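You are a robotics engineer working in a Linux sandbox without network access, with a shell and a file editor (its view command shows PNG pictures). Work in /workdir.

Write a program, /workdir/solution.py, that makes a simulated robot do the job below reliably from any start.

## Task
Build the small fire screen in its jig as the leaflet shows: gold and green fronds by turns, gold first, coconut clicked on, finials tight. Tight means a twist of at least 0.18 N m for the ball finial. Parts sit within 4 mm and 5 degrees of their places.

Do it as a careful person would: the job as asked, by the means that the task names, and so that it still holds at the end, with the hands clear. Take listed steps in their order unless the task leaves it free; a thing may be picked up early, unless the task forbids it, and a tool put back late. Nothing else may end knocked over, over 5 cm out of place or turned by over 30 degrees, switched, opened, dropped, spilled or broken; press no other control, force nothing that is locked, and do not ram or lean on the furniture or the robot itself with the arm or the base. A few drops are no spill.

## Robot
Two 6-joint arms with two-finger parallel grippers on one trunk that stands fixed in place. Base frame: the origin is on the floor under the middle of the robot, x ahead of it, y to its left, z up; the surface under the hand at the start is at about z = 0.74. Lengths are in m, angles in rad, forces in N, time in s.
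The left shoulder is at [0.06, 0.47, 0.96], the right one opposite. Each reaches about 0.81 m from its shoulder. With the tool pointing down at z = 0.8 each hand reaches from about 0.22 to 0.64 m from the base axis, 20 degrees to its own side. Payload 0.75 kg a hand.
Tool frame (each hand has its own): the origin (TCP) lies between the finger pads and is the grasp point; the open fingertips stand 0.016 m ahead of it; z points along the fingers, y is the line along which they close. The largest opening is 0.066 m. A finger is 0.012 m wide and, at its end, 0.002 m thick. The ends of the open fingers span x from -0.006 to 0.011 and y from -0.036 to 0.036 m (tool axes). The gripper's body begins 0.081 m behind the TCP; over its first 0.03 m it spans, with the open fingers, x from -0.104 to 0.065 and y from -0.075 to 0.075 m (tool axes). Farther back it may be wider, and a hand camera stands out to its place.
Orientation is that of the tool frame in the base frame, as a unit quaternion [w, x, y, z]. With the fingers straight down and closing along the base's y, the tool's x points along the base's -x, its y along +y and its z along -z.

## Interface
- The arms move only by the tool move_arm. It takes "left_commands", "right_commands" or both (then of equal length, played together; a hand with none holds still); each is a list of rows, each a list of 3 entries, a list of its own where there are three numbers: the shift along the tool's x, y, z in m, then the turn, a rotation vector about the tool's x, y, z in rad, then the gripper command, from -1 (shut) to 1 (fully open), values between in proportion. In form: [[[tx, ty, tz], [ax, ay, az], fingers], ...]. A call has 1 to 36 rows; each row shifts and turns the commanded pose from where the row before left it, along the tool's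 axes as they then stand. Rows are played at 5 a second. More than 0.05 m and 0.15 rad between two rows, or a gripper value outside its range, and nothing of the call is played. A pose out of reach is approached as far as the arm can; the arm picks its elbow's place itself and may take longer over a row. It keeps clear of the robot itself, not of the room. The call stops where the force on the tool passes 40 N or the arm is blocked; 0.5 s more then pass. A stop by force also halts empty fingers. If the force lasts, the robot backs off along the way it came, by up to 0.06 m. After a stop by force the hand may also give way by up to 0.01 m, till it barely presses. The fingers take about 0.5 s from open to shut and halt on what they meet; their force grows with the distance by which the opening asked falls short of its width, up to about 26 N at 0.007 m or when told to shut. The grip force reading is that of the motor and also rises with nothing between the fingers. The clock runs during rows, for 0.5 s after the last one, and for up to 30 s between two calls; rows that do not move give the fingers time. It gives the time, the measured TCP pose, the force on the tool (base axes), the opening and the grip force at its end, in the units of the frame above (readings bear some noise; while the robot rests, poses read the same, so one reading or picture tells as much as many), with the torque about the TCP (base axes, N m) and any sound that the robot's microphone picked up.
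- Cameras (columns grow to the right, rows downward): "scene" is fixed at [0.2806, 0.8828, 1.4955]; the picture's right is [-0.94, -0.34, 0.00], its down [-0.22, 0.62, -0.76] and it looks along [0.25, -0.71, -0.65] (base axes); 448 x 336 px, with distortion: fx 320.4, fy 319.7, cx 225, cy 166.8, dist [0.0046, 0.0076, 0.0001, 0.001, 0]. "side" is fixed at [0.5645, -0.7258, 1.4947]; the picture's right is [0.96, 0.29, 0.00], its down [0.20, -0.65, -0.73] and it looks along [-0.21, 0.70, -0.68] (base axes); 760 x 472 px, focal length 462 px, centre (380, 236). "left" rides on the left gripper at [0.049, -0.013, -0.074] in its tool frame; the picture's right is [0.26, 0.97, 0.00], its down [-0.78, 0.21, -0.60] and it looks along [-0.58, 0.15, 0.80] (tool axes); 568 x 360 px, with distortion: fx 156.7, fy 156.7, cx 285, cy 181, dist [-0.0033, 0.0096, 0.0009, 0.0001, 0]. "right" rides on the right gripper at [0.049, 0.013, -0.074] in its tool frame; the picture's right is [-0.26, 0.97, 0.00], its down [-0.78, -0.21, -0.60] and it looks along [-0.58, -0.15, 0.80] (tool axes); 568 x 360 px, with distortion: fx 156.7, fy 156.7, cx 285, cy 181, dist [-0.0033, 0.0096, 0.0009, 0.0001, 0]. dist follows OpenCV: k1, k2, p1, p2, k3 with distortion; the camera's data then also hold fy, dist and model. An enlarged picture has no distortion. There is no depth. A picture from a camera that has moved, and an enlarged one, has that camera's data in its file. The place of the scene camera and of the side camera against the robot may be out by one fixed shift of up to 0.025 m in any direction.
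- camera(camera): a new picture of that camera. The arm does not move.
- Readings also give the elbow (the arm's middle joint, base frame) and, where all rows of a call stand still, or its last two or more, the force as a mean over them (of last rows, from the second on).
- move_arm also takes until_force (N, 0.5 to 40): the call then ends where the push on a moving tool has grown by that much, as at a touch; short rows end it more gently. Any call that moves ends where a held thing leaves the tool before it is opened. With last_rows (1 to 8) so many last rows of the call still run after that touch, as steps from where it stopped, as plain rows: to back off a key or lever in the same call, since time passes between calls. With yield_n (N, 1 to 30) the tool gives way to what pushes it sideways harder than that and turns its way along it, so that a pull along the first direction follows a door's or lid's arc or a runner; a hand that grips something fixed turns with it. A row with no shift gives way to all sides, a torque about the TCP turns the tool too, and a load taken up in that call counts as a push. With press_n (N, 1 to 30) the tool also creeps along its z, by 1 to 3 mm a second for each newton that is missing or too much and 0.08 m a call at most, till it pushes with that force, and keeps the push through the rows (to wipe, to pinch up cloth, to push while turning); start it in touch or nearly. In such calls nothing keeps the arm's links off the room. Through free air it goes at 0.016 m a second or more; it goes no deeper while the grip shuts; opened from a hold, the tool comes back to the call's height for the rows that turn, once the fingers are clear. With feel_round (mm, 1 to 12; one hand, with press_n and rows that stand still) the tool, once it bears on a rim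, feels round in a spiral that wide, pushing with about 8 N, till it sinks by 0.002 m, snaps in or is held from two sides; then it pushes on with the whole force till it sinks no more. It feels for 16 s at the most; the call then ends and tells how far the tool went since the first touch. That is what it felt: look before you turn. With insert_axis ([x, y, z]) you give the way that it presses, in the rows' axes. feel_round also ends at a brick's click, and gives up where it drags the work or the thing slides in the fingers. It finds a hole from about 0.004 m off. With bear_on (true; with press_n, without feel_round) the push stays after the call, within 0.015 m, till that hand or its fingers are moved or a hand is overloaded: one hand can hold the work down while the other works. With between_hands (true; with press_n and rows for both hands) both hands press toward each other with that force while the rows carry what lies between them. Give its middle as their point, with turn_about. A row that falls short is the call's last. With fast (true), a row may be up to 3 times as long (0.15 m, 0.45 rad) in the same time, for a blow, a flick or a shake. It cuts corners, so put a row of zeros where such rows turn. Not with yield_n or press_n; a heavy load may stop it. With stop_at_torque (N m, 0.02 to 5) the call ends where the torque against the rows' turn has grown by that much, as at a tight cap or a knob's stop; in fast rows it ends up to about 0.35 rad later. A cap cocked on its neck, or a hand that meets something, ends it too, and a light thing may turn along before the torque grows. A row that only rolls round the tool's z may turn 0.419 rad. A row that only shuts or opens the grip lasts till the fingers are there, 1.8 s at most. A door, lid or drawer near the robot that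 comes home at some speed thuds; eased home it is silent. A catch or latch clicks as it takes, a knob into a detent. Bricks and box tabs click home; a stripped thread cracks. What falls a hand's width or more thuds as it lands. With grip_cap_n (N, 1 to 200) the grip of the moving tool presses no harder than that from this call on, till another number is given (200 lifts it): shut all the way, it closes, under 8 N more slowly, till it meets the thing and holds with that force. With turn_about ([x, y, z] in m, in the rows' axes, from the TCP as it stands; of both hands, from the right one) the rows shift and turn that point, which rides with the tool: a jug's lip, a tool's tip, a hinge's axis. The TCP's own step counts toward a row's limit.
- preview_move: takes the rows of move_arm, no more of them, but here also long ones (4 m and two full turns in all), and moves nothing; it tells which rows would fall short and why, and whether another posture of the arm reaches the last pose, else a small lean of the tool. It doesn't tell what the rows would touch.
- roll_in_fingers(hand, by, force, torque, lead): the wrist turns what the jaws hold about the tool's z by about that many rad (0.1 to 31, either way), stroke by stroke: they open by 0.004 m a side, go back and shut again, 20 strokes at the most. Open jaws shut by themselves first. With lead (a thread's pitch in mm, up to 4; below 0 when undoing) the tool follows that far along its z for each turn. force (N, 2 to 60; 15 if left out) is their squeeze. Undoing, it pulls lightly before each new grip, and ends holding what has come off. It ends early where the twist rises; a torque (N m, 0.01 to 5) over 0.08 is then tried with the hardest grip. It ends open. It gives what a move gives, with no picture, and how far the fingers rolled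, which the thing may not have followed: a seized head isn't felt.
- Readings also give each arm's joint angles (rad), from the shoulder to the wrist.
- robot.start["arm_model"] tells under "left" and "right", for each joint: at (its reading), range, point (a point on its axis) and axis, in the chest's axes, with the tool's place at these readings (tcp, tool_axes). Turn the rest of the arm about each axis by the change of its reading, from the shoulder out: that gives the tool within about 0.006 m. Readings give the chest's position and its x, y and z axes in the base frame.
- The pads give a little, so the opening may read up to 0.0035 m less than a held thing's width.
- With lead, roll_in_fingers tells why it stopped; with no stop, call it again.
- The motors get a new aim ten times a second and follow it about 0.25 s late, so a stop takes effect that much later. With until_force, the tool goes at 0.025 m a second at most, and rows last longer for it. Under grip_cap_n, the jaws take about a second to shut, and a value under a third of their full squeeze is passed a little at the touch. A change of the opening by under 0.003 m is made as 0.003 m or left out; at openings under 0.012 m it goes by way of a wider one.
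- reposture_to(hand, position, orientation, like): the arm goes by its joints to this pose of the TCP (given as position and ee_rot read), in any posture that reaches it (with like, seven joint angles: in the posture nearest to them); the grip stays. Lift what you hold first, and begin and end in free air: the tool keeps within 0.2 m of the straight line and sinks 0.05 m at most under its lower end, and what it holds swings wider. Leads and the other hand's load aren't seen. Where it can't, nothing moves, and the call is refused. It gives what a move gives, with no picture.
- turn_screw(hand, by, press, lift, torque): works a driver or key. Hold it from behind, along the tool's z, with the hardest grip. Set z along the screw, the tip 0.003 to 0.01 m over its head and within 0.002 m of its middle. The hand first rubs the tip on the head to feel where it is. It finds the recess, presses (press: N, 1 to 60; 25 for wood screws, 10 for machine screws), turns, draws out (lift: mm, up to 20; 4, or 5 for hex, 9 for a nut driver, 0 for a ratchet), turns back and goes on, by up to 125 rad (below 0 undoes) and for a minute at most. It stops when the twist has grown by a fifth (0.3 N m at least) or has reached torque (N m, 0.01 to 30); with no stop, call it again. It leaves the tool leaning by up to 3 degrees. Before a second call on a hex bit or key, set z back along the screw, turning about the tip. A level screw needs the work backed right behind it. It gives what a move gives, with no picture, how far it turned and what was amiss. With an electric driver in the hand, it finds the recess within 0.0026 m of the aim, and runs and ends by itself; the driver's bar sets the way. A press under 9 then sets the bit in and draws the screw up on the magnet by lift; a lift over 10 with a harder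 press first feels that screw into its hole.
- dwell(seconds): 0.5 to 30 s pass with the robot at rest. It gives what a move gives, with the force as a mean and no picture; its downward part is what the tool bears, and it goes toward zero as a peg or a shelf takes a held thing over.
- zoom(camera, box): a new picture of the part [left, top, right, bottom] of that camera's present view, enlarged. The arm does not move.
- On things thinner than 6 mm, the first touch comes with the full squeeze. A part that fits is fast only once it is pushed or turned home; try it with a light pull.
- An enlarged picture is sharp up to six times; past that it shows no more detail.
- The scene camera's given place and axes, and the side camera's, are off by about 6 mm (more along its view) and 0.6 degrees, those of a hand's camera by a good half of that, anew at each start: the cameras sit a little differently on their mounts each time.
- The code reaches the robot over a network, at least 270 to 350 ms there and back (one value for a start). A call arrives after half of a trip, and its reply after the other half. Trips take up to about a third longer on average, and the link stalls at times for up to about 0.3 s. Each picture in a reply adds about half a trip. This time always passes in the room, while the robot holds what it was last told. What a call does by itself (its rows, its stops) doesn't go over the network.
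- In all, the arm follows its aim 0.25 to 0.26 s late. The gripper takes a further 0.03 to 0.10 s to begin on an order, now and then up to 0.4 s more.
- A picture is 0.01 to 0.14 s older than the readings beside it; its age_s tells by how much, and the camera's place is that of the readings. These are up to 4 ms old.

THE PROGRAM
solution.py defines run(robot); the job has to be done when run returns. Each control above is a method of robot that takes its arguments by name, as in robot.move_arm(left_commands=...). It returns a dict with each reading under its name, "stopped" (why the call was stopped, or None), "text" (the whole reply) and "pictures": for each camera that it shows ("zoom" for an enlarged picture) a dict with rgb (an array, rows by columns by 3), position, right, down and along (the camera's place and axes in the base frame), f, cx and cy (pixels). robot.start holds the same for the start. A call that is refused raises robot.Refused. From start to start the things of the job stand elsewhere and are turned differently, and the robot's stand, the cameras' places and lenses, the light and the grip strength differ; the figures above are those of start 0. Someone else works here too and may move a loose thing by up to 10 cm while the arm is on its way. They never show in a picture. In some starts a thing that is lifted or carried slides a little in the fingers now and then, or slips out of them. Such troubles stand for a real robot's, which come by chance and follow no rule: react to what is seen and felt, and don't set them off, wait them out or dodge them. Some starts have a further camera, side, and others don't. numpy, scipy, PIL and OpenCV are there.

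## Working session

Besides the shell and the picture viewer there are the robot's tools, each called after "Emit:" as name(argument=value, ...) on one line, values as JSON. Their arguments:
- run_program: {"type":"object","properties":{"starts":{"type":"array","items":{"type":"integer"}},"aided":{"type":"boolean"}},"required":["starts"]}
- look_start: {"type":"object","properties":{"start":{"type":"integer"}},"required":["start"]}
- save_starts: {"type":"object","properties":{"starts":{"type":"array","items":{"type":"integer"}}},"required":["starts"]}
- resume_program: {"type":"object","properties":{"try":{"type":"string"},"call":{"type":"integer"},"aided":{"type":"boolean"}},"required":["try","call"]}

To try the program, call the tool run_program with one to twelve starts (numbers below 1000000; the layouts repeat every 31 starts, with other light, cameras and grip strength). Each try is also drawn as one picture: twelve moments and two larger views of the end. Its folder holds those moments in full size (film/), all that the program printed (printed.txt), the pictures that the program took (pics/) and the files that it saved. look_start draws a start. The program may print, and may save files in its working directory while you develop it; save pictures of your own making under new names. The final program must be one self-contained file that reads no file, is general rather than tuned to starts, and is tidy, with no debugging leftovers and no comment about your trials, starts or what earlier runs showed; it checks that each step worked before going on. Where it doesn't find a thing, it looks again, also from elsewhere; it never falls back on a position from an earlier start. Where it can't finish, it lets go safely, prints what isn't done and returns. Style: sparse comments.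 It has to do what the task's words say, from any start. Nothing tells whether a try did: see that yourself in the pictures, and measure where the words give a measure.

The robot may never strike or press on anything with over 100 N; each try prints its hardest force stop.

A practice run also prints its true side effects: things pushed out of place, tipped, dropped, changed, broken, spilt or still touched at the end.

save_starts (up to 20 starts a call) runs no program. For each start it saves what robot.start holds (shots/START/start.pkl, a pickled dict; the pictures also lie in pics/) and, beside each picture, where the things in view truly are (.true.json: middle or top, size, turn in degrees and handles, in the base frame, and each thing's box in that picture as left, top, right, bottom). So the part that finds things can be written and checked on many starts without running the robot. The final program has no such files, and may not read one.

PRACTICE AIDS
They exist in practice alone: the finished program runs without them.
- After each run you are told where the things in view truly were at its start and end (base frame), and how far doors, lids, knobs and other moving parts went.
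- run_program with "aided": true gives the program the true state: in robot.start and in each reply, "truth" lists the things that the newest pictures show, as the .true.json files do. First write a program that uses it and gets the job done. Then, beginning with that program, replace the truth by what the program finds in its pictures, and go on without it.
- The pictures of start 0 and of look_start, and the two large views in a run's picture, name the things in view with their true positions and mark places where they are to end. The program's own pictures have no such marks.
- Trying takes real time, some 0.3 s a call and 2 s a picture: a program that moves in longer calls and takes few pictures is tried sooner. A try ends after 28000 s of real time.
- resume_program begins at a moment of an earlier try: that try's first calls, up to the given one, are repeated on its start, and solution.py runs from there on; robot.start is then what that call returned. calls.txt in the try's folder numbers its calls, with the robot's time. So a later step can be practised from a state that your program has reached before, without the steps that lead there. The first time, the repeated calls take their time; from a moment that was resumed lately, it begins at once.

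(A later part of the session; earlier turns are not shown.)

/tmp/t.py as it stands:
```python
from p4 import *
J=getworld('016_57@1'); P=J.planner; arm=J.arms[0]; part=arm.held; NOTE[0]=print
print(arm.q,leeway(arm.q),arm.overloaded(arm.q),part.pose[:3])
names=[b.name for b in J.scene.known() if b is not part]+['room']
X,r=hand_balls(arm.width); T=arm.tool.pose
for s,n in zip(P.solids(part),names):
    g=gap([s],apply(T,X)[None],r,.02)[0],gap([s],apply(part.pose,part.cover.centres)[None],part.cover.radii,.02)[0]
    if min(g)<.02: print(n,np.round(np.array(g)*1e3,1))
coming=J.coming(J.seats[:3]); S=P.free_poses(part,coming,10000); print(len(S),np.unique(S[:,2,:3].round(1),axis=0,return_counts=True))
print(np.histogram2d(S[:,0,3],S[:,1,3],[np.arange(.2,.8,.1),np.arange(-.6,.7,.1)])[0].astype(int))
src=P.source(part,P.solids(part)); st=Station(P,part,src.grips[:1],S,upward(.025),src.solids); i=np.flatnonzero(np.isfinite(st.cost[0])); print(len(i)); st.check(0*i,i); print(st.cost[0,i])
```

```bash
cd /workdir; cat src/g_plan.py
```

```text
# ---------------------------------------------------------------- planning

BACK_OFF = 45 * MM
PIVOT_TORQUE = np.array([0.3, 0.08, 0.3])  # N m that the pads bear about the tool's axes
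ROOM = Shape(room_shape())
TABLE_EDGE = -0.28  # from the middle of the jig
FINGER_COVER = Cover(FINGERS[0], lambda X: 3.5 * MM - 0.08 * X[:, 2])
PALM_COVER = Cover(PALM, lambda X: 9 * MM + 0.1 * np.maximum(-0.11 - X[:, 2], 0))
PAD_POINTS = np.array([(2.5 + 0.07 * z + s * (10 - 0.27 * z), 0.092 * (15.5 - z), z)
                       for z in (15, 11, 6, 0, -7, -15, -25, -36, -48) for s in np.linspace(-1, 1, 5)]) * MM
HAND_HULL = np.concatenate([PALM.corners[ConvexHull(PALM.corners).vertices], FINGERS[0].corners[FINGERS[0].corners[:, 2] > 0]])


class Trouble(Exception):
    """A move could not be planned or did not work out."""
    setback = 0


class Lost(Trouble):
    """A part is nowhere to be seen."""
    setback = 7


def opening_for(width):
    return np.maximum(width + 11 * MM, 17 * MM)


def hand_balls(opening):
    """Balls round hands of these openings, in the tool's frame."""
    finger = FINGER_COVER.centres + np.multiply.outer(opening, EY / 2)[..., None, :]
    palm = np.broadcast_to(PALM_COVER.centres, finger.shape[:-2] + PALM_COVER.centres.shape)
    return np.concatenate([finger, finger * (1, -1, 1), palm], -2), np.concatenate([FINGER_COVER.radii] * 2 + [PALM_COVER.radii])


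def arm_balls(upper, fore):
    line = np.linspace(0.04, FOREARM, 7)[:, None] * EZ
    return np.concatenate([apply(upper, line[3:]), apply(fore, line)], -2), np.full(11, 0.05)


def gap(solids, X, radii, limit):
    """Least clearance, up to limit, of each set of balls along the first axis."""
    flat, radii = X.reshape(-1, 3), np.broadcast_to(radii, X.shape[:-1]).ravel()
    least, pad = radii + limit, radii.max() + limit
    low, high = flat.min(0) - pad, flat.max(0) + pad
    for shape, M, _ in solids:
        middle, half = apply(M, shape.middle), np.abs(M[:3, :3]) @ shape.half
        if (middle - half < high).all() and (middle + half > low).all():
            i = np.flatnonzero((flat[:, 2] - least < middle[2] + half[2]) & (np.abs(flat[:, 1] - middle[1]) < half[1] + least))
            least[i] = shape.distance(apply(inv(M), flat[i]), least[i])
    return (least - radii).reshape(len(X), -1).min(1)


def hand_gap(solids, T, opening, limit):
    """Least clearance of each open hand over its row of poses, by surface points and corners where its balls come close."""
    clear, apart = np.full(len(T), limit), pose(p=np.outer(opening, EY / 2))[:, None]
    corners = KDTree(np.concatenate([apply(M, shape.corners) for shape, M, _ in solids]), balanced_tree=False)
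    for cover, M in ((PALM_COVER, T), (FINGER_COVER, T @ apart), (FINGER_COVER, T @ np.diag([1, -1, 1, 1]) @ apart)):
        X = apply(M, cover.centres)
        coarse = gap(solids, X.reshape(-1, 1, 3), np.resize(cover.radii, (X.size // 3, 1)), limit).reshape(X.shape[:-1])
        hopeful = (clear > -3 * MM) & (coarse.min((1, 2)) > -0.013)
        i, j, k = np.nonzero((coarse < 0.6 * limit) & hopeful[:, None, None])
        if len(i):
            nearest = apply(inv(M)[i, j], corners.data[corners.query(X[i, j, k], [1])[1]])
            coarse[i, j, k] = np.minimum(gap(solids, apply(M[i, j], cover.members[k]), cover.grain, limit),
                                         gap([(cover.shape, np.eye(4), 0)], nearest, cover.grain, limit))
        clear = np.minimum(clear, coarse.min((1, 2)))
    return clear


def above_table(poses, G):
    """For each grasp and each pose of its part, whether the hand stays off the table."""
    return np.all([(G[:, :3] @ (*X, 1)) @ poses[:, 2, :3].T + poses[:, 2, 3] > TABLE_Z for X in HAND_HULL], 0)


def strain(weight, lever, T):
    """How hard a weight at this lever, given in the tool's frame, twists the pads; 1 is all that they bear."""
    return np.sum((weight * cross(lever, T[..., 2, :3]) / PIVOT_TORQUE) ** 2, -1)


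def crowding(clearance):
    return np.where(clearance > 0, 4 * np.exp(-clearance / (2 * MM)), np.inf)


def elbowing(givers, takers):
    """A rough cost of how close the two hands come, for each pair of grips."""
    axis, girth = np.outer([0.005, -0.04, -0.09], EZ), np.array([0.007, 0.024, 0.04])
    distance = cdist(*(apply(grips.pose, axis).reshape(-1, 3) for grips in (givers, takers)))
    room = (distance.reshape(len(givers), 3, len(takers), 3) / (girth[:, None, None] + girth)).min((1, 3))
    cost = 6 / np.maximum(room, 1) ** 3 + 12 * np.exp(-cdist(givers.point, takers.point) / 0.02)
    return np.where((room > 1) & (givers.arm[:, None] != takers.arm), cost, np.inf)


def soft_least(costs):
    return -np.logaddexp.reduce(-costs, axis=1)


def hands_apart(width, takers, widths):
    """Cost of hands at these poses in the frame of another, which holds something of this width and then backs off."""
    giver = [(shape, shift(y=side * opening / 2, z=-back * BACK_OFF), 0) for shape, side in zip(FINGERS + [PALM], (1, -1, 0))
             for opening, back in ((width, 0), (opening_for(width), 0), (opening_for(width), 0.7))]
    T = np.stack([takers @ shift(z=-k * BACK_OFF) for k in (0, 0.4, 1)], 1)
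    return crowding((hand_gap(giver, T, opening_for(widths), 0.016) - 3 * MM) / 2)


class Station:
    """What it costs each grip to take or leave a part at each of some poses; clearances are checked on demand."""

    def __init__(self, planner, part, grips, poses, way, solids):
        self.planner, self.part, self.grips, self.poses, self.way, self.solids = planner, part, grips, poses, way, solids
        shape = len(grips), len(poses)
        self.cost, self.q, self.checked = np.full(shape, np.inf), np.zeros(shape + (6,)), np.zeros(shape, bool)
        wrists = np.swapaxes(apply(poses, grips.pose[:, :3, 3] - HAND * grips.pose[:, :3, 2]), 0, 1)
        above, mark = above_table(poses, grips.pose), np.zeros(shape)
        for k, arm in enumerate(planner.arms):
            g, i = np.nonzero((grips.arm == k)[:, None] & (norm(wrists - arm.shoulder) < 0.61) & above)
            T = poses[i] @ grips.pose[g]
            lever = ((part.balance - grips.point[g])[:, None] @ grips.pose[g, :3, :3])[:, 0]
            mark[g, i] = np.sum(T * np.sqrt(np.arange(2, 18)).reshape(4, 4), (1, 2)) + k
            for bend in (1, -1):
                q = arm.solve(T, bend)
                j = np.flatnonzero(leeway(q) > 0.04)
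                others = arm.solve(self.sweep(T[j])[:, 3:], bend)
                free = np.minimum(leeway(q[j]), leeway(others).min(1))
                swing = np.abs(np.diff(np.insert(others, 1, q[j], 1), axis=1)).max((1, 2))
                cost = 3 * np.exp(-free / 0.12) + swing ** 2 + 0.05 * np.abs(q[j][:, [3, 5]]).sum(1) + (bend < 0)
                cost += 3 * strain(part.weight, lever[j], T[j]) + 6 * np.maximum(q[j, 2] - 2.5, 0)
                cost += 3 * np.clip(shoulder_load(q[j], part.weight, lever[j]) - LIFT_LIMIT + 0.4, 0, 0.8)
                better = (free > 0.04) & (swing < 1.3) & (cost < self.cost[g[j], i[j]])
                j = j[better]
                self.cost[g[j], i[j]], self.q[g[j], i[j]] = cost[better], q[j]
        self.twin = np.unique(mark.round(8), return_inverse=True)[1].reshape(shape)

    def sweep(self, T):
        """Tool poses: at the part, three on the way back from it, then along the part's way."""
        backs = [T @ shift(z=-k * BACK_OFF) for k in (0, 0.25, 0.6, 1)]
        return np.stack(backs + [step @ T for step in self.way], 1)

    def check(self, g, i):
        """Adds the cost of tight clearances, also to entries with the same tool pose; true if the first had it already."""
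        done, new = self.checked[g[0], i[0]], ~self.checked[g, i] & np.isfinite(self.cost[g, i])
        if new.any():
            twins, first = np.unique(self.twin[g[new], i[new]], return_index=True)
            g, i = g[new][first], i[new][first]
            grips, extra = self.grips[g], np.zeros(self.twin.max() + 1)
            clear = hand_gap(self.solids, self.sweep(self.poses[i] @ grips.pose), grips.width + 7 * MM, 0.011)
            for k, arm in enumerate(self.planner.arms):
                j = grips.arm == k
                if j.any():
                    clear[j] = np.minimum(clear[j], gap(self.solids, *arm_balls(*arm.links(self.q[g[j], i[j]])[:2]), 0.012))
            itself, pads = [(self.part.shape, np.eye(4), 0)], PAD_POINTS + np.outer(grips.width, EY / 2)[:, None]
            own = hand_gap(itself, self.sweep(grips.pose)[:, :4], opening_for(grips.width), 0.004)
            berth = self.part.cocks * np.clip(0.2 * (-2 * MM - PAD_POINTS[:, 2]), 0, 4 * MM)
            pinch = gap(itself, apply(grips.pose, np.concatenate([pads, pads * (1, -1, 1)], 1)), np.tile(berth, 2), 0.001)
            extra[twins] = crowding(0.7 * (clear + self.planner.daring))
            extra[twins] += np.where(grips.taken, 0, np.where(pinch > -0.7 * MM, crowding(own) - 0.5, np.inf))
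            self.cost += extra[self.twin]
            self.checked |= extra[self.twin] > 0
        return done

    def guarded(self, doubt):
        return self.cost + doubt * ~self.checked

    def best(self, g):
        return g, self.cost[g].argmin(-1)

    def variety(self, count, bias=0):
        """Some good grips that differ from each other."""
        bias = bias + self.grips.cost + 1.5 * np.log(self.planner.rng.random(len(self.grips)))
        for _ in range(25):
            total = bias + self.cost.min(1)
            g, i = self.best(np.argsort(total)[:min(count, np.isfinite(total).sum())])
            new = ~self.checked[g, i]
            if not new.any():
                break
            self.check(g[new], i[new])
        return g[self.checked[g, i] & np.isfinite(self.cost[g, i])]


class Leg:
    """One grip on a part, from where it is taken to where it is left."""

    def __init__(self, kind, source, g, goal, h, i):
        self.kind, self.grip, self.arm = kind, goal.grips[h], goal.planner.arms[goal.grips.arm[h]]
        self.q_from, self.way_out = source.q[g], source.way
        self.q_to, self.target, self.way_in = goal.q[h, i], goal.poses[i], goal.way


def upward(height):
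    return pose(p=np.outer(np.linspace(0, height, int(height / 0.03) + 2)[1:], EZ))


class Planner:
    def __init__(self, scene, arms):
        self.scene, self.arms, self.rng, self.daring = scene, arms, scene.rng, 0.0

    def solids(self, *left_out):
        return as_solids([b for b in self.scene.known() if b not in left_out]) + [(ROOM, np.eye(4), 0)]

    def grips(self, part):
        """The part's grasps for either arm; for a held part, the first is the grip that it is in."""
        tables = [Rows(**vars(part.grasps), arm=np.full(len(part.grasps), k), taken=np.zeros(len(part.grasps), bool))
                  for k in range(2)]
        grips = Rows.join([tables[0][:1]] + tables)
        for k, arm in enumerate(self.arms):
            if arm.held is part:
                grips.pose[0], grips.width[0], grips.arm[0], grips.taken[0] = inv(part.local), arm.grip.width, k, True
                grips.point[0], grips.cost[0], grips.firm[0] = apply(inv(arm.grip.pose @ part.local), arm.grip.point), 0, arm.grip.firm
        for G in part.shunned:
            D = inv(G) @ grips.pose[1:]
            grips.cost[1:] += 3 * np.exp(-norm(rotvec(D)) / 0.4 - norm(D[:, :3, 3]) / 0.02)
        return grips

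    def opening(self, part, T, width):
        """As wide an opening as there is room for round a part."""
        openings, poses = np.linspace(opening_for(width), width + 7 * MM, 3), [T @ shift(z=-k * BACK_OFF) for k in (0, 0.3)]
        clear = hand_gap(self.solids(part), np.array([poses] * 3), openings, 0.009)
        return openings[np.argmax(np.minimum(clear, (openings - width) / 2) + 0.1 * openings)]

    def way_out(self, part, solids):
        """Shifts that lift a part clear; one that lies under something is first drawn sideways."""
        if part.parent is not self.scene.ground:
            return upward(part.sunk + 12 * MM)
        X = apply(part.pose, part.shape.surface(300)[0])
        sideways = [0 * EZ] + [rz(a) @ EX * d for d in (0.015, 0.03, 0.05, 0.08) for a in np.arange(12) * np.pi / 6]
        ways = np.array([[*np.linspace(h * EZ, h * EZ + s, 5), *np.linspace(h * EZ + s, 0.07 * EZ + s, 7)[1:]]
                         for s in sideways for h in (0.004, 0.012, 0.024)])
        if gap(solids, X + ways[0][:, None], 0, 0.004).min() > 2 * MM:
            return upward(0.03)
        clear = gap(solids, X[::2] + ways.reshape(-1, 1, 3), 0, 0.004).reshape(len(ways), -1)
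        return pose(p=ways[np.argmin(np.sum((0.004 - clear) ** 2, 1) + 3e-4 * norm(ways[:, -1, :2]))][::2])

    def unhindered(self, part, spots, coming):
        """Resting poses at those spots where the table, the jig or a rack has room."""
        jig, M = self.scene.jig, part.resting_poses(self.rng, len(spots))
        M[:, :2, 3] = spots - M[:, :2, :3] @ part.shape.middle
        M = M[part.rests_well(M)]
        X = apply(M, part.dots)
        local, floor = apply(inv(jig.pose), X), np.full(len(M), TABLE_Z)
        inside = ((local[..., 0] > TABLE_EDGE + 0.02) & (np.abs(local[..., 1]) < 0.6)).all(1)
        for board in self.scene.known():
            if board is jig or 'rack' in board.name:
                local, low, high = apply(inv(board.pose), X)[..., :2], board.shape.low[0], board.shape.high[0]
                floor[((local > low[:2] + 5 * MM) & (local < high[:2] - 5 * MM)).all((1, 2))] += high[2]
        M[:, 2, 3] = floor - (M[:, 2, :3] @ part.shape.corners.T).min(1)
        X = apply(M, part.dots)
        raised = np.concatenate([X[..., :2], np.maximum(X[..., 2:], floor[:, None, None] + 0.018)], -1)
        clear = np.minimum(gap(self.solids(part), raised, 0, 0.02), gap(coming, X, 0.04, 0.02))
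        return M[inside & (clear > 0.015)]

    def free_poses(self, part, coming, count=300):
        """Resting poses clear of what is there and what is coming; where they are scarce, more are sought next to them."""
        rng = self.rng
        M = self.unhindered(part, self.scene.jig.pose[:2, 3] + rng.triangular((-0.3, -0.6), (-0.2, -0.1), (0.15, 0.6), (5000, 2)), coming)
        if 0 < len(M) < count:
            spots = rng.normal(rng.choice(apply(M, part.shape.middle[None])[:, 0, :2], 5000), 0.012)
            M = np.concatenate([M, self.unhindered(part, spots, coming)])
        return M[:count]

    def meeting_poses(self, part, count=500):
        """Poses in the free air between the arms and over the table; a part that is already held there comes first."""
        edge = self.scene.jig.pose[0, 3] + TABLE_EDGE
        middle = self.rng.uniform((edge + 0.07 * (part.weight < 3), -0.15, 0.92), (edge + 0.2, 0.2, 1.16), (count, 3))
        poses = pose(Rotation.random(count, self.rng).as_matrix(), middle) @ pose(p=-part.balance)
        if norm(middle - part.middle).min() < 0.06 and any(arm.held is part for arm in self.arms):
            poses[0] = part.pose
        return poses[gap(self.solids(part), apply(poses, part.cover.centres), part.cover.radii, 0.03) > 0.025]

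    def relay(self, kind, source, goal, poses):
        """The cheapest two legs by way of one of the poses: handed over there, or laid down and taken anew."""
        grips, handed = source.grips, kind == 'hand over'
        bar = np.where(above_table(poses[:60], grips.pose).any(1), 0, np.inf)
        a = source.variety(50, bar)
        b = goal.variety(100, soft_least(elbowing(grips, grips[a])) if handed else bar)
        if min(len(a), len(b)) == 0:
            return np.inf, []
        middle = Station(self, source.part, grips[np.concatenate([a, b])], poses, upward(0.025), goal.solids)
        pair = (grips.cost + source.cost.min(1))[a, None] + (grips.cost + goal.cost.min(1))[b]
        between, doubtful = inv(grips.pose[a])[:, None] @ grips.pose[b], np.full(pair.shape, handed)
        if handed:
            middle.cost[:, 1:] += 3 * np.allclose(poses[0], source.part.pose)
            pair += elbowing(grips[a], grips[b])
        for k in range(30):
            cost = middle.guarded(0.03 * k * k).astype(np.float32)
            total = np.float32(pair + 0.03 * k * k * doubtful)[..., None] + cost[:len(a), None] + cost[len(a):]
            total = total.reshape(-1, len(poses))
            best, i = np.argsort(total.min(1))[:25], np.argsort(total.min(0))[:25]
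            best, i = np.append(best, total[:, i].argmin(0)), np.append(total[best].argmin(1), i)
            g, h = np.unravel_index(best, pair.shape)
            if np.isinf(total[best[0], i[0]]):
                break
            settled = middle.check(g, i) & middle.check(h + len(a), i) & ~doubtful[g[0], h[0]]
            for width in set(grips.width[a[g[doubtful[g, h]]]]):
                j = doubtful[g, h] & (grips.width[a[g]] == width)
                pair[g[j], h[j]] += hands_apart(width, between[g[j], h[j]], grips.width[b[h[j]]])
            doubtful[g, h] = False
            if settled:
                first = Leg(kind, source, source.best(a[g[0]]), middle, g[0], i[0])
                second = Leg('fit', middle, (h[0] + len(a), i[0]), goal, *goal.best(b[h[0]]))
                if not handed or self.arms_apart(first, second):
                    return total[best[0], i[0]] + (4 if handed else source.part.laying_cost), [first, second]
                middle.cost[:, i[0]] += 1
        return np.inf, []

    def detour(self, source, goal, spots):
        """A first step where two legs do not suffice: the part is laid down in the open or passed to the other hand."""
        part, grips = source.part, source.grips
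        if np.isfinite(part.laying_cost):
            cost, legs = self.relay('lay down', source, source, spots)
        else:
            anywhere, ends = Station(self, part, grips, self.meeting_poses(part, 20), upward(0.01), source.solids), goal.variety(30)
            anywhere.cost += soft_least(elbowing(grips, grips[ends]) + (grips.cost + goal.cost.min(1))[ends])[:, None]
            anywhere.cost[~grips.firm] = np.inf
            cost, legs = self.relay('hand over', source, anywhere, self.meeting_poses(part))
        for leg in legs[1:]:
            leg.kind = 'keep'
        return cost + 15, legs

    def arms_apart(self, first, second):
        giver, taker = first.arm.links(first.q_to), second.arm.links(second.q_from)
        return all(gap([(LINK, one[1], 0), (PALM, one[2], 0)], *arm_balls(other[0][None], other[1][None]), 0.05) > 0.04
                   for one, other in ((giver, taker), (taker, giver)))

    def source(self, part, solids, lifting=True):
        grips = self.grips(part)
        held = grips.taken[0]
        way = self.way_out(part, solids) if lifting and not held else upward(4 * MM)
        source = Station(self, part, grips, part.pose[None], way, solids)
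        if held:
            source.cost[:, 0], source.checked[:] = np.where(grips.taken, 0, np.inf), True
        elif part.cocks and lifting and isinstance(part.parent, Body):
            source.cost[norm(grips.point[:, :2]) > 0.015] += 100 if part.shunned else 20  # lifted by its blade, it tends to lock
            source.cost[~grips.firm] = np.inf
        return source

    def aside(self, part, coming):
        """The legs of laying a part down away from the coming solids."""
        source = self.source(part, self.solids(part))
        legs = self.detour(source, source, self.free_poses(part, coming))[1]
        note('aside', part.name, [describe(leg) for leg in legs[:1]], [leg.target[:3, 3] for leg in legs[:1]])  #dev
        return legs

    def legs(self, part, seat, coming=(), going=()):
        """Cost and legs of bringing a part to a seat, once the coming solids are there and the going parts are not."""
        targets, way = seat.resumed(part) if seat.bears(part) else (seat.targets(), seat.way())
        source = self.source(part, [*self.solids(part, *going), *coming], not seat.bears(part))
        grips, plans = source.grips, [(np.inf, [])]
        goal = Station(self, part, grips, targets, way, source.solids)
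        goal.cost += np.where(grips.firm[:, None], tilt_of(inv(targets[0]) @ targets) / DEG, np.inf)
        goal.cost += 5 * (part.weight > 3) * np.exp(-leeway(goal.q) / 0.25)
        for _ in range(40):
            total = grips.cost + source.cost.min(1) + goal.cost.min(1)
            g = np.argsort(total)[:min(50, np.isfinite(total).sum())]
            if len(g) == 0:
                break
            if source.check(*source.best(g)) & goal.check(*goal.best(g)):
                plans.append((total[g[0]], [Leg('fit', source, source.best(g[0]), goal, *goal.best(g[0]))]))
                break
        if plans[-1][0] > (60 if part.weight > 3 else 9) and not seat.bears(part):
            spots = self.free_poses(part, coming)
            plans.append(self.relay('hand over', source, goal, self.meeting_poses(part)))
            if min(cost for cost, _ in plans) > part.laying_cost + 4 < np.inf:
                plans.append(self.relay('lay down', source, goal, spots))
            if min(cost for cost, _ in plans) > 80 and np.isfinite(goal.cost).any():
                plans.append(self.detour(source, goal, spots))
        note('plan', part.name, np.array([c for c, _ in plans[1:]]), [describe(leg) for leg in min(plans, key=lambda plan: plan[0])[1]])  #dev
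        return min(plans, key=lambda plan: plan[0])

    def route(self, arm, goal, opening):
        """Corners of a clear path in joint space; the wrist straightens only in free air, as a move of its own."""
        other = self.arms[1 - self.arms.index(arm)]
        solids = self.solids(arm.held) + as_solids(other.solids)
        X, radii = hand_balls(opening)
        carried = len(X)
        if arm.held:
            X, radii = np.concatenate([X, apply(arm.held.local, arm.held.cover.centres)]), np.concatenate([radii, arm.held.cover.radii])

        def twist(q):
            held = arm.held
            return strain(held.weight, held.local[:3, :3] @ (held.balance - arm.grip.point), arm.links(q)[2]) if held else 0 * q[:, 0]

        def clearance(q):
            upper, fore, tool = arm.links(q)
            Y, (limbs, thickness) = apply(tool, X), arm_balls(upper, fore)
            clear = gap(solids, np.concatenate([Y, limbs], 1), np.concatenate([radii, thickness]), 0.02)
            own = np.concatenate([apply(inv(upper), Y), apply(inv(fore), Y[:, carried:])], 1)
            return np.minimum(clear, gap([(LINK, np.eye(4), 0)], own, 0, 0.02))

        def sweep(a, b):
            return norm(apply(arm.links(a)[2], X[::6]) - apply(arm.links(b)[2], X[::6])).max(-1)

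        def passable(q):
            wanted = np.min([c - 1.5 * MM + 0.08 * sweep(q, end) for c, end in zip(tight, ends)], 0)
            return (clearance(q) > np.minimum(wanted, 0.016)) & (twist(q) < twist(ends).max() + 1.5)

        def open_edge(a, b):
            line = np.linspace(a, b, 5)
            line = np.linspace(a, b, int(4 * sweep(line[1:], line[:-1]).max() / 0.015) + 4)[1:-1]
            return passable(line[1::5]).all() and passable(line).all()

        ends = np.array([arm.q, goal])
        tight, rng = clearance(ends), self.rng
        if arm.q[4] * goal[4] > 0 and open_edge(*ends):
            return list(ends)
        for count in (24, 60, 120):
            side = rng.integers(2, size=count)
            moves = rng.uniform((-0.7, -0.5, 0), (0.3, 0.5, 1), (count, 3)) * rng.uniform(0.03, 0.3, (count, 1))
            side[:8], moves[:8] = [0, 1] * 4, np.outer(np.repeat([0.03, 0.07, 0.13, 0.22], 2), EZ)
            share = np.where(np.arange(count) < 0.7 * count, side, rng.random(count))
            along = np.array([blend(*arm.links(ends)[2], t) for t in share])
            raised = arm.solve(pose(p=moves) @ along, np.sign(ends[side, 4]))
            mix = rng.random((count, 1)) + 0.25 * rng.normal(size=(count, 6))
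            between = mix * ends[0] + (1 - mix) * ends[1] + rng.normal(size=(count, 6)) * count / 200
            between[:, 1:3] += rng.uniform((-0.9, 0), (-0.1, 0.6), (count, 2))
            flips = between[:count // 3 * (arm.q[4] * goal[4] < 0)] * (1, 1, 1, 1, 0, 1)
            nodes = np.concatenate([raised, between] + [flips + (0, 0, 0, 0, bend, 0) for bend in (0.25, -0.25)])
            nodes = np.concatenate([ends, nodes[(leeway(nodes) > 0.03) & passable(nodes)]])
            change = np.abs(nodes[:, None] - nodes)
            length = norm(change * (2, 2, 2, 1, 1, 0.7)) + 0.2
            length[(np.outer(nodes[:, 4], nodes[:, 4]) < 0) & (np.delete(change, 4, -1).max(-1) > 0)] = np.inf
            length += 50 * (arm.overloaded(nodes) & (nodes[:, 1, None] < nodes[:, 1]))
            cleared = set()
            for _ in range(3 * count):
                distance, before = dijkstra(length, indices=1, return_predecessors=True)
                if np.isinf(distance[0]):
                    break
                path = [0]
                while path[-1] != 1:
                    path.append(before[path[-1]])
                for i, j in zip(path, path[1:]):
                    if (i, j) not in cleared and not open_edge(nodes[i], nodes[j]):
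                        length[i, j] = length[j, i] = np.inf
                        length[[i, j]] += 0.15
                        break
                    cleared.add((i, j))
                else:
                    return list(nodes[path])
        raise Trouble(f'no clear path for the {arm.name} arm')
```

```bash
cd /workdir; cat src/f_scene.py; cat dev/t.py | head -60; cat dev/ed.py
```

```text
# ---------------------------------------------------------------- the scene

WORKSPACE = np.array([(0.15, -0.85), (0.9, 0.9)])
TAKEN = MESH + 1
AROUND = range(0, 360, 20)
Hold = namedtuple('Hold', 'frame width azimuths depths cost firm', defaults=(0, True))


def colour_votes():
    """How much a pixel's label speaks for a material; the second half is for pixels that a known thing accounts for."""
    votes = 2 * np.eye(TAKEN) - 1
    votes[:, OTHER], votes[OTHER], votes[MESH] = -0.3, 0, -0.1
    for a, b, vote in [(COPPER, BRONZE, 0.9), (BRASS, GOLD, 0.6), (BRASS, WOOD, -0.6), (DARK, ROBOT, 0.5),
                       (DARK, STEEL, 0.5), (STEEL, ROBOT, 0.5), (MESH, BRASS, 1), (WHITE, DARK, 0), (WHITE, STEEL, 0.7)]:
        votes[a, b] = votes[b, a] = vote
    return np.hstack([votes, np.minimum(votes, -0.1)]).astype(np.float32)


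VOTES = colour_votes()
SHOWN_AS = (((VOTES[:, :TAKEN] > 0) | (np.arange(TAKEN) == WHITE)[:, None]) @ 2 ** np.arange(TAKEN)).astype(np.uint16)


class Body(Frame):
    """A thing in the room; fixtures stand flat on the table and face the robot."""

    def __init__(self, belief, name, shape):
        super().__init__(belief, None, belief.add(np.eye(4), 0), shape=shape)
        self.name, self.found, self.wobble = name, False, doubt((0, 0, 0.02), (0.1, 0.1, 0))
        self.dots, self.hull = shape.surface(60)[0], shape.corners[ConvexHull(shape.corners).vertices]

    @property
    def known(self):
        return self.found and getattr(self.parent, 'known', True)

    @property
    def middle(self):
        return apply(self.pose, self.shape.middle)

    def resting_poses(self, rng, count):
        return pose(rz(rng.uniform(-0.7, 0.7, count)), TABLE_Z * EZ)

    def sinking(self, M):
        """How deep these poses would put the body into the table."""
        return np.maximum(TABLE_Z - 2 * MM - M[..., 2, 3] - (M[..., 2, :3] @ self.hull.T).min(-1), 0)

    def looseness(self):
        """Deviations of a first guess at the pose, in degrees and mm along the base axes."""
        return np.array([0, 0, 2.5]), np.array([6, 6, 0])


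class Part(Body):
    """A loose thing, with the places where it may be held."""

    def __init__(self, belief, name, shape, weight=0, holds=(), stands=False):
        super().__init__(belief, name, shape)
        self.stands, self.cocks, self.sunk, self.shunned, self.last_rest = stands, 'frond' in name, 0.0, [], None
        self.laying_cost = {'foot': 2, 'trunk': 2, 'finial': 2, 'coconut': 2, 'upright': 12, 'plain rail': 30}.get(name, np.inf)
        X = shape.middle + shape.half * np.random.default_rng(0).uniform(-1, 1, (8000, 3))
        self.weight, self.holds, self.balance = weight, holds, X[shape.distance(X, MM) < 0.3 * MM].mean(0)

    @cached_property
    def cover(self):
        return Cover(self.shape, lambda X: 9 * MM if self.shape.half[2] > 0.1 < self.shape.half[0] else 3 * MM)

    @cached_property
    def grasps(self):
        """Tool poses in the part's frame: all ways of coming at each hold."""
        tables = []
        for frame, width, azimuths, depths, cost, firm in self.holds:
            pitches = pose(ry(np.arange(0, 360, 12 if azimuths is AROUND else 6 if len(azimuths) > 2 else 3) * DEG))
            for depth in depths:
                G = (frame @ pose(rz(np.array(azimuths) * DEG)))[:, None] @ pitches @ shift(-3 * MM, 0, -depth * MM)
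                G = G.reshape(-1, 4, 4)
                same = np.ones(len(G))
                tables.append(Rows(pose=G, width=same * width * MM, point=np.outer(same, frame[:3, 3]),
                                   cost=same * (cost + 0.04 * abs(depth - depths[0])), firm=np.full(len(G), firm)))
        return Rows.join(tables)

    def lead(self, grip, angle):
        """A tilt that lets the hub of a frond held by its blade run ahead upward, so that it does not lock on its post."""
        lever = grip.point * (1, 1, 0)
        return turn_about(self.cocks * (norm(lever) > 0.015) * angle * cross(EZ, unit(lever)), 4 * MM * EZ)

    def resting_poses(self, rng, count):
        faces = ConvexHull(self.shape.corners - self.balance).equations
        down = faces[:, :3]
        down = down[(-faces[:, 3:] * down @ down.T + faces[:, 3]).max(1) < 0.1 * MM]
        down = down[rng.integers(len(down), size=count)]
        R = rz(rng.uniform(-np.pi, np.pi, count)) @ ry(np.arctan2(norm(down[:, :2]), -down[:, 2]))
        R = R @ rz(-np.arctan2(down[:, 1], down[:, 0]))
        height = TABLE_Z + rng.choice([0, 0, 9, 18], count) * MM - (R[:, 2] @ self.shape.corners.T).min(1)
        return pose(R, height[:, None] * EZ)

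    def turned_over(self, M):
        """Standing and lying poses about the middle of this one; colours alone hardly tell them apart in a small part."""
        middle, turns = apply(M, self.shape.middle), [np.eye(3), *rz(np.arange(12) * np.pi / 6) @ ry(85 * DEG)]
        return [shift(*middle[:2], TABLE_Z)] + [pose(R, middle) @ pose(p=-self.shape.middle) for R in turns]

    def rests_well(self, M):
        return M[:, 2, 2] > 0.99 if self.stands else np.abs(M[:, 2, 2]) < 0.7

    def looseness(self):
        return np.array([4, 4, 5]), np.array([3, 3, 3])


class Clues:
    """The colour labels of a view, marked where known things hide or account for them."""

    def __init__(self, view, solids):
        self.view, self.C, self.stride = view, view.frame.pose, 3
        grid = np.moveaxis(np.indices(view.labels[::3, ::3].shape)[::-1], 0, -1) * 3 + 1.0
        self.rays = view.rays(grid) @ self.C[:3, :3].T
        self.depth, self.labels = np.full(grid.shape[:2], np.inf), view.labels.copy()
        self.add(solids)

    def add(self, solids):
        depth, material, _ = (v.reshape(self.depth.shape) for v in first_hits(solids, self.C[:3, 3], self.rays.reshape(-1, 3)))
        self.depth = np.minimum(self.depth, depth)
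        alike = SHOWN_AS[material]
        for axis in (0, 1):
            alike = alike.repeat(3, axis)
            alike = alike | np.roll(alike, 2, axis) | np.roll(alike, -2, axis)
        rows, columns = self.labels.shape
        taken = (alike[:rows, :columns] >> self.view.labels) & 1 > 0
        self.labels[taken] = self.view.labels[taken] + TAKEN

    def votes(self, X, materials, table):
        local = apply(inv(self.C).astype(np.float32), X)
        uv = self.view.project(local)
        u, v = np.clip(uv + 0.5, 0, self.view.size - 1).astype(int).T
        shown = self.view.inside(uv) & (norm(local) < self.depth[v // 3, u // 3] + 8 * MM)
        return table[materials, self.labels[v, u]] * shown

    def sightings(self, material, heights, rng):
        """Points at these heights that random free pixels of this colour may show."""
        v, u = np.nonzero((VOTES[material] > 0.55)[self.labels])
        if len(u) == 0:
            return np.zeros((len(heights), 3))
        i = rng.integers(len(u), size=len(heights))
        rays = self.view.rays(np.stack([u[i], v[i]], -1)) @ self.C[:3, :3].T
        return self.C[:3, 3] + rays * (heights[:, None] - self.C[2, 3]) / np.minimum(rays[:, 2:], -1e-3)


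def in_workspace(X):
    return ((X[..., :2] > WORKSPACE[0]) & (X[..., :2] < WORKSPACE[1])).all(-1)


def as_solids(frames):
    return [(f.shape, f.pose, -0.15 * MM if isinstance(f, Body) else 1.2 * MM) for f in frames]


def table_pixels(view):
    C, uv = view.frame.pose, np.indices(view.size // 5).reshape(2, -1).T * 5
    rays = view.rays(uv) @ C[:3, :3].T
    X = C[:3, 3] + rays * (TABLE_Z - C[2, 3]) / np.minimum(rays[:, 2:], -1e-3)
    free = np.isinf(first_hits(as_solids(view.robot), C[:3, 3], rays)[0])
    u, v = uv[free & (np.abs(X[:, :2] - (0.5, 0)) < (0.2, 0.55)).all(1)].T
    return view.rgb[v, u]


class Scene:
    def __init__(self):
        self.belief, self.bodies, self.rng = Belief(), [], np.random.default_rng(0)
        self.ground = Frame(self.belief, None, offset=np.eye(4))

    def known(self):
        return [b for b in self.bodies if b.known]

    def family(self, body):
        return [body] + [k for b in self.bodies if b.parent is body and b.found for k in self.family(b)]

    def edges(self, view, bodies, most=150):
        """For each body in view, its visible edge points and its twist against the camera per error."""
        solids = [(b.shape, b.pose, -0.15 * MM) for b in bodies]
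        solids += as_solids([f for f in self.known() + view.robot if f not in bodies])
        p, camera = visible_points(view, view.frame.pose, solids, range(len(bodies)), 4, most), view.frame.rates()
        return [(b, p[p.solid == k], b.rates() - camera) for k, b in enumerate(bodies) if np.sum(p.solid == k) > 2]

    def fit(self, views, bodies, tries=24, shrink=1.0):
        """Aligns the bodies' edges with the pictures; tells the share of each outline that was found, and its length."""
        belief, start, modes = self.belief, self.belief.values, None
        widest, matches = np.inf, {b: (0.0, 0.0) for b in bodies}
        while widest > 6:
            seen = [(view, *e) for view in views for e in self.edges(view, bodies)]
            if not seen:
                belief.values = start
                return matches
            if modes is None:
                modes = belief.modes(np.concatenate([rates for *_, rates in seen]))
                z = np.zeros(modes.shape[1])
            widest = 0
            for view, _, p, rates in seen:
                p.J = p.rate @ (rates @ modes)
                reach = 2.5 * shrink * np.percentile(norm(p.J), 80)
                p.offset, p.score, p.noise = edge_candidates(view, p, np.hypot(reach, 3 + 2 * np.median(p.noise)))
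                widest = max(widest, reach)
            p = Rows.join([p for _, _, p, _ in seen])
            data = p.J, p.offset + (p.J @ z)[:, None], p.score, p.weight, p.noise
            if shrink == 1:
                z = search(*data, self.rng, tries)
            z, H, like = climb(*data, z[None], [min(0.04, 0.25 * shrink) * k * norm(p.J) for k in (2, 1, 0.5, 0)])
            belief.nudge(start, modes @ z)
            shrink /= 4
        belief.P += modes @ (np.linalg.inv(H) - np.eye(len(z))) @ modes.T
        for k, body in enumerate(bodies):
            rim = (p.solid == k) & p.rim
            if rim.any():
                matches[body] = np.average(like[rim] > 0.1, weights=p.span[rim]), p.span[rim].sum()
        self.last = seen, like  #dev
        return matches

    def guesses(self, body, clues, count=3):
        """The poses of a body, with what rides on it, that best agree with the colours seen."""
        rng, home = self.rng, inv(body.pose)
        samples = [(k, *k.shape.surface(80 if k is body else 80 // len(self.family(body)))) for k in self.family(body)]
        points = np.concatenate([apply(home @ k.pose, X) for k, X, _ in samples])
        materials = np.concatenate([m for *_, m in samples])
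        table = np.where(VOTES[materials].max(0) > 0.8, np.maximum(VOTES, 0), VOTES)

        def merit(M):
            X, m = apply(M, points).reshape(-1, 3).astype(np.float32), np.tile(materials, len(M))
            votes = sum(c.votes(X, m, table) for c in clues).reshape(len(M), -1).mean(1)
            return votes - 50 * body.sinking(M) - 9 * ~in_workspace(M[:, :3, 3])

        M = body.resting_poses(rng, 3000).repeat(8, 0)
        pick, source = rng.integers(len(points), size=len(M)), rng.integers(len(clues), size=len(M))
        X = (M[:, :3, :3] @ points[pick, :, None])[..., 0] + M[:, :3, 3]
        spots = X.copy()
        for k, material in itertools.product(range(len(clues)), set(materials)):
            i = (source == k) & (materials[pick] == material)
            spots[i] = clues[k].sightings(material, X[i, 2], rng)
        M[:, :2, 3] += (spots - X)[:, :2]
        chance = np.maximum(sum(c.votes(spots, materials[pick], table) for c in clues) * in_workspace(spots), 0.01) ** 3
        M = M[rng.choice(len(M), 1500, replace=False, p=chance / chance.sum())]
        score, (turn, move) = merit(M), body.looseness()
        for keep, step in zip(np.geomspace(60, 8, 14).astype(int), np.geomspace(2, 0.25, 14)):
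            best = np.argsort(-score)[:keep]
            M, score, n = M[best], score[best], 240 // keep
            middle = apply(M, body.shape.middle[None])
            R = Rotation.from_rotvec(rng.normal(size=(keep * n, 3)) * turn * DEG * step).as_matrix().reshape(keep, n, 3, 3)
            trial = pose(R, middle + rng.normal(size=(keep, n, 3)) * move * MM * step) @ pose(p=-middle) @ M[:, None]
            s = merit(trial.reshape(-1, 4, 4)).reshape(keep, n)
            better = s.max(1) > score
            M[better], score[better] = trial[np.arange(keep), s.argmax(1)][better], s.max(1)[better]
            X = apply(M, points[::8])
            twins = norm(X[:, None] - X).mean(-1) < 0.15 * body.shape.reach
            score[(twins & (score > score[:, None])).any(1)] = -np.inf
        self.scores = [(round(float(score[i]), 1), (M[i, :3, 3] * 1e3).astype(int).tolist()) for i in np.argsort(-score)[:count]]  #dev
        return [(M[i], score[i]) for i in np.argsort(-score)[:count] if score[i] > max(0, 0.6 * score.max())]

    def try_pose(self, body, M, views):
        """Fits a body from a guess; returns how well it matches and the belief that would follow."""
        state, (turn, move) = self.belief.state(), body.looseness()
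        covariance = doubt(turn, move, pose(M[:3, :3].T, body.shape.middle))
        body.put(self.ground, M, covariance)
        share, length = overall(self.fit(views, self.family(body), 40))
        if not self.known():
            self.belief.retract(body.slot, M, covariance)
        outcome = share - 20 * body.sinking(body.pose), length, self.belief.state()
        self.belief.restore(state)
        return outcome

    def find(self, body, clues, least, shortest, hunches=()):
        small, count = body.shape.reach < 0.03, 6 if isinstance(body, Part) else 2
        poses, trials = [M for M, _ in self.guesses(body, clues, count)] + list(hunches), []
        for M in body.turned_over(poses[0]) + poses[:2] if poses and small else poses:
            trials.append(self.try_pose(body, M, [c.view for c in clues]))
            if trials[-1][0] > 0.86 and trials[-1][1] > 2 * shortest:
                break
        share, length, outcome = max(trials, key=lambda t: (t[0] - 0.4) * t[1], default=(0, 0, None))
        note('find', body.name, [np.round(t[:2], 2) for t in trials], self.scores)  #dev
        body.found = share > least and length > shortest
        if body.found:
            self.belief.restore(outcome)
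            for c in clues:
                c.add(as_solids(self.family(body)))

    def register(self, views, landmarks):
        """Calibrates arms and cameras on the landmarks, view by view; returns the views that agree."""
        agreed = []
        for view in views + views:
            if view in agreed:
                continue
            if self.known():
                state = self.belief.state()
                share, length = overall(self.fit([view], self.known(), 60))
                note('register', view.camera, round(share, 2), round(length))  #dev
                if share < 0.55 or length < 250:
                    self.belief.restore(state)
                    continue
            agreed = agreed + [view] if self.known() else [view]
            for body in landmarks:
                if not body.found:
                    self.find(body, self.clues(agreed), 0.65, 500)
        return agreed

    def clues(self, views):
        return [Clues(view, as_solids(self.known() + view.robot)) for view in views]


def overall(matches):
    share, length = np.array(list(matches.values())).T
    return share @ length / (length.sum() + 1e-9), length.sum()
from cl import calls
import re,glob
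for f in sorted(glob.glob('/workdir/runs/01[56]_*/log.txt')):
    run=f.split('/')[-2]; L=[(int(l[1:].split()[0]),l) for l in open(f) if 'TROUBLE a move was stopped' in l]
    if not L: continue
    C={c['n']:c for c in calls(run)}
    for n,l in L:
        r=C[n]['r']; a='left' if 'left_commands' in C[n]['kw'] else 'right'; w=lambda k:round(C[k]['r'][a+'_grip_width']*1e3,1)
        prev=max(k for k in C if k<n and a+'_grip_width' in C[k]['r']); nxt=min([k for k in C if k>n and a+'_grip_width' in C[k]['r']],default=n)
        print(run,n,l.split('stopped: ')[1][:34].strip(),w(prev),w(n),w(nxt),'|',r['text'].split('\n')[0][:100])
def sub(f,*pairs):
    f='/workdir/src/'+f+'.py' if '/' not in f else f; s=open(f).read()
    for a,b in zip(pairs[::2],pairs[1::2]):
        if isinstance(a,tuple):
            i=s.index(a[0]); j=s.index(a[1],i+1) if a[1] else len(s); s=s[:i]+b+s[j:]
        else:
            assert a in s,('missing',a); s=s.replace(a,b)
    open(f,'w').write(s)
```

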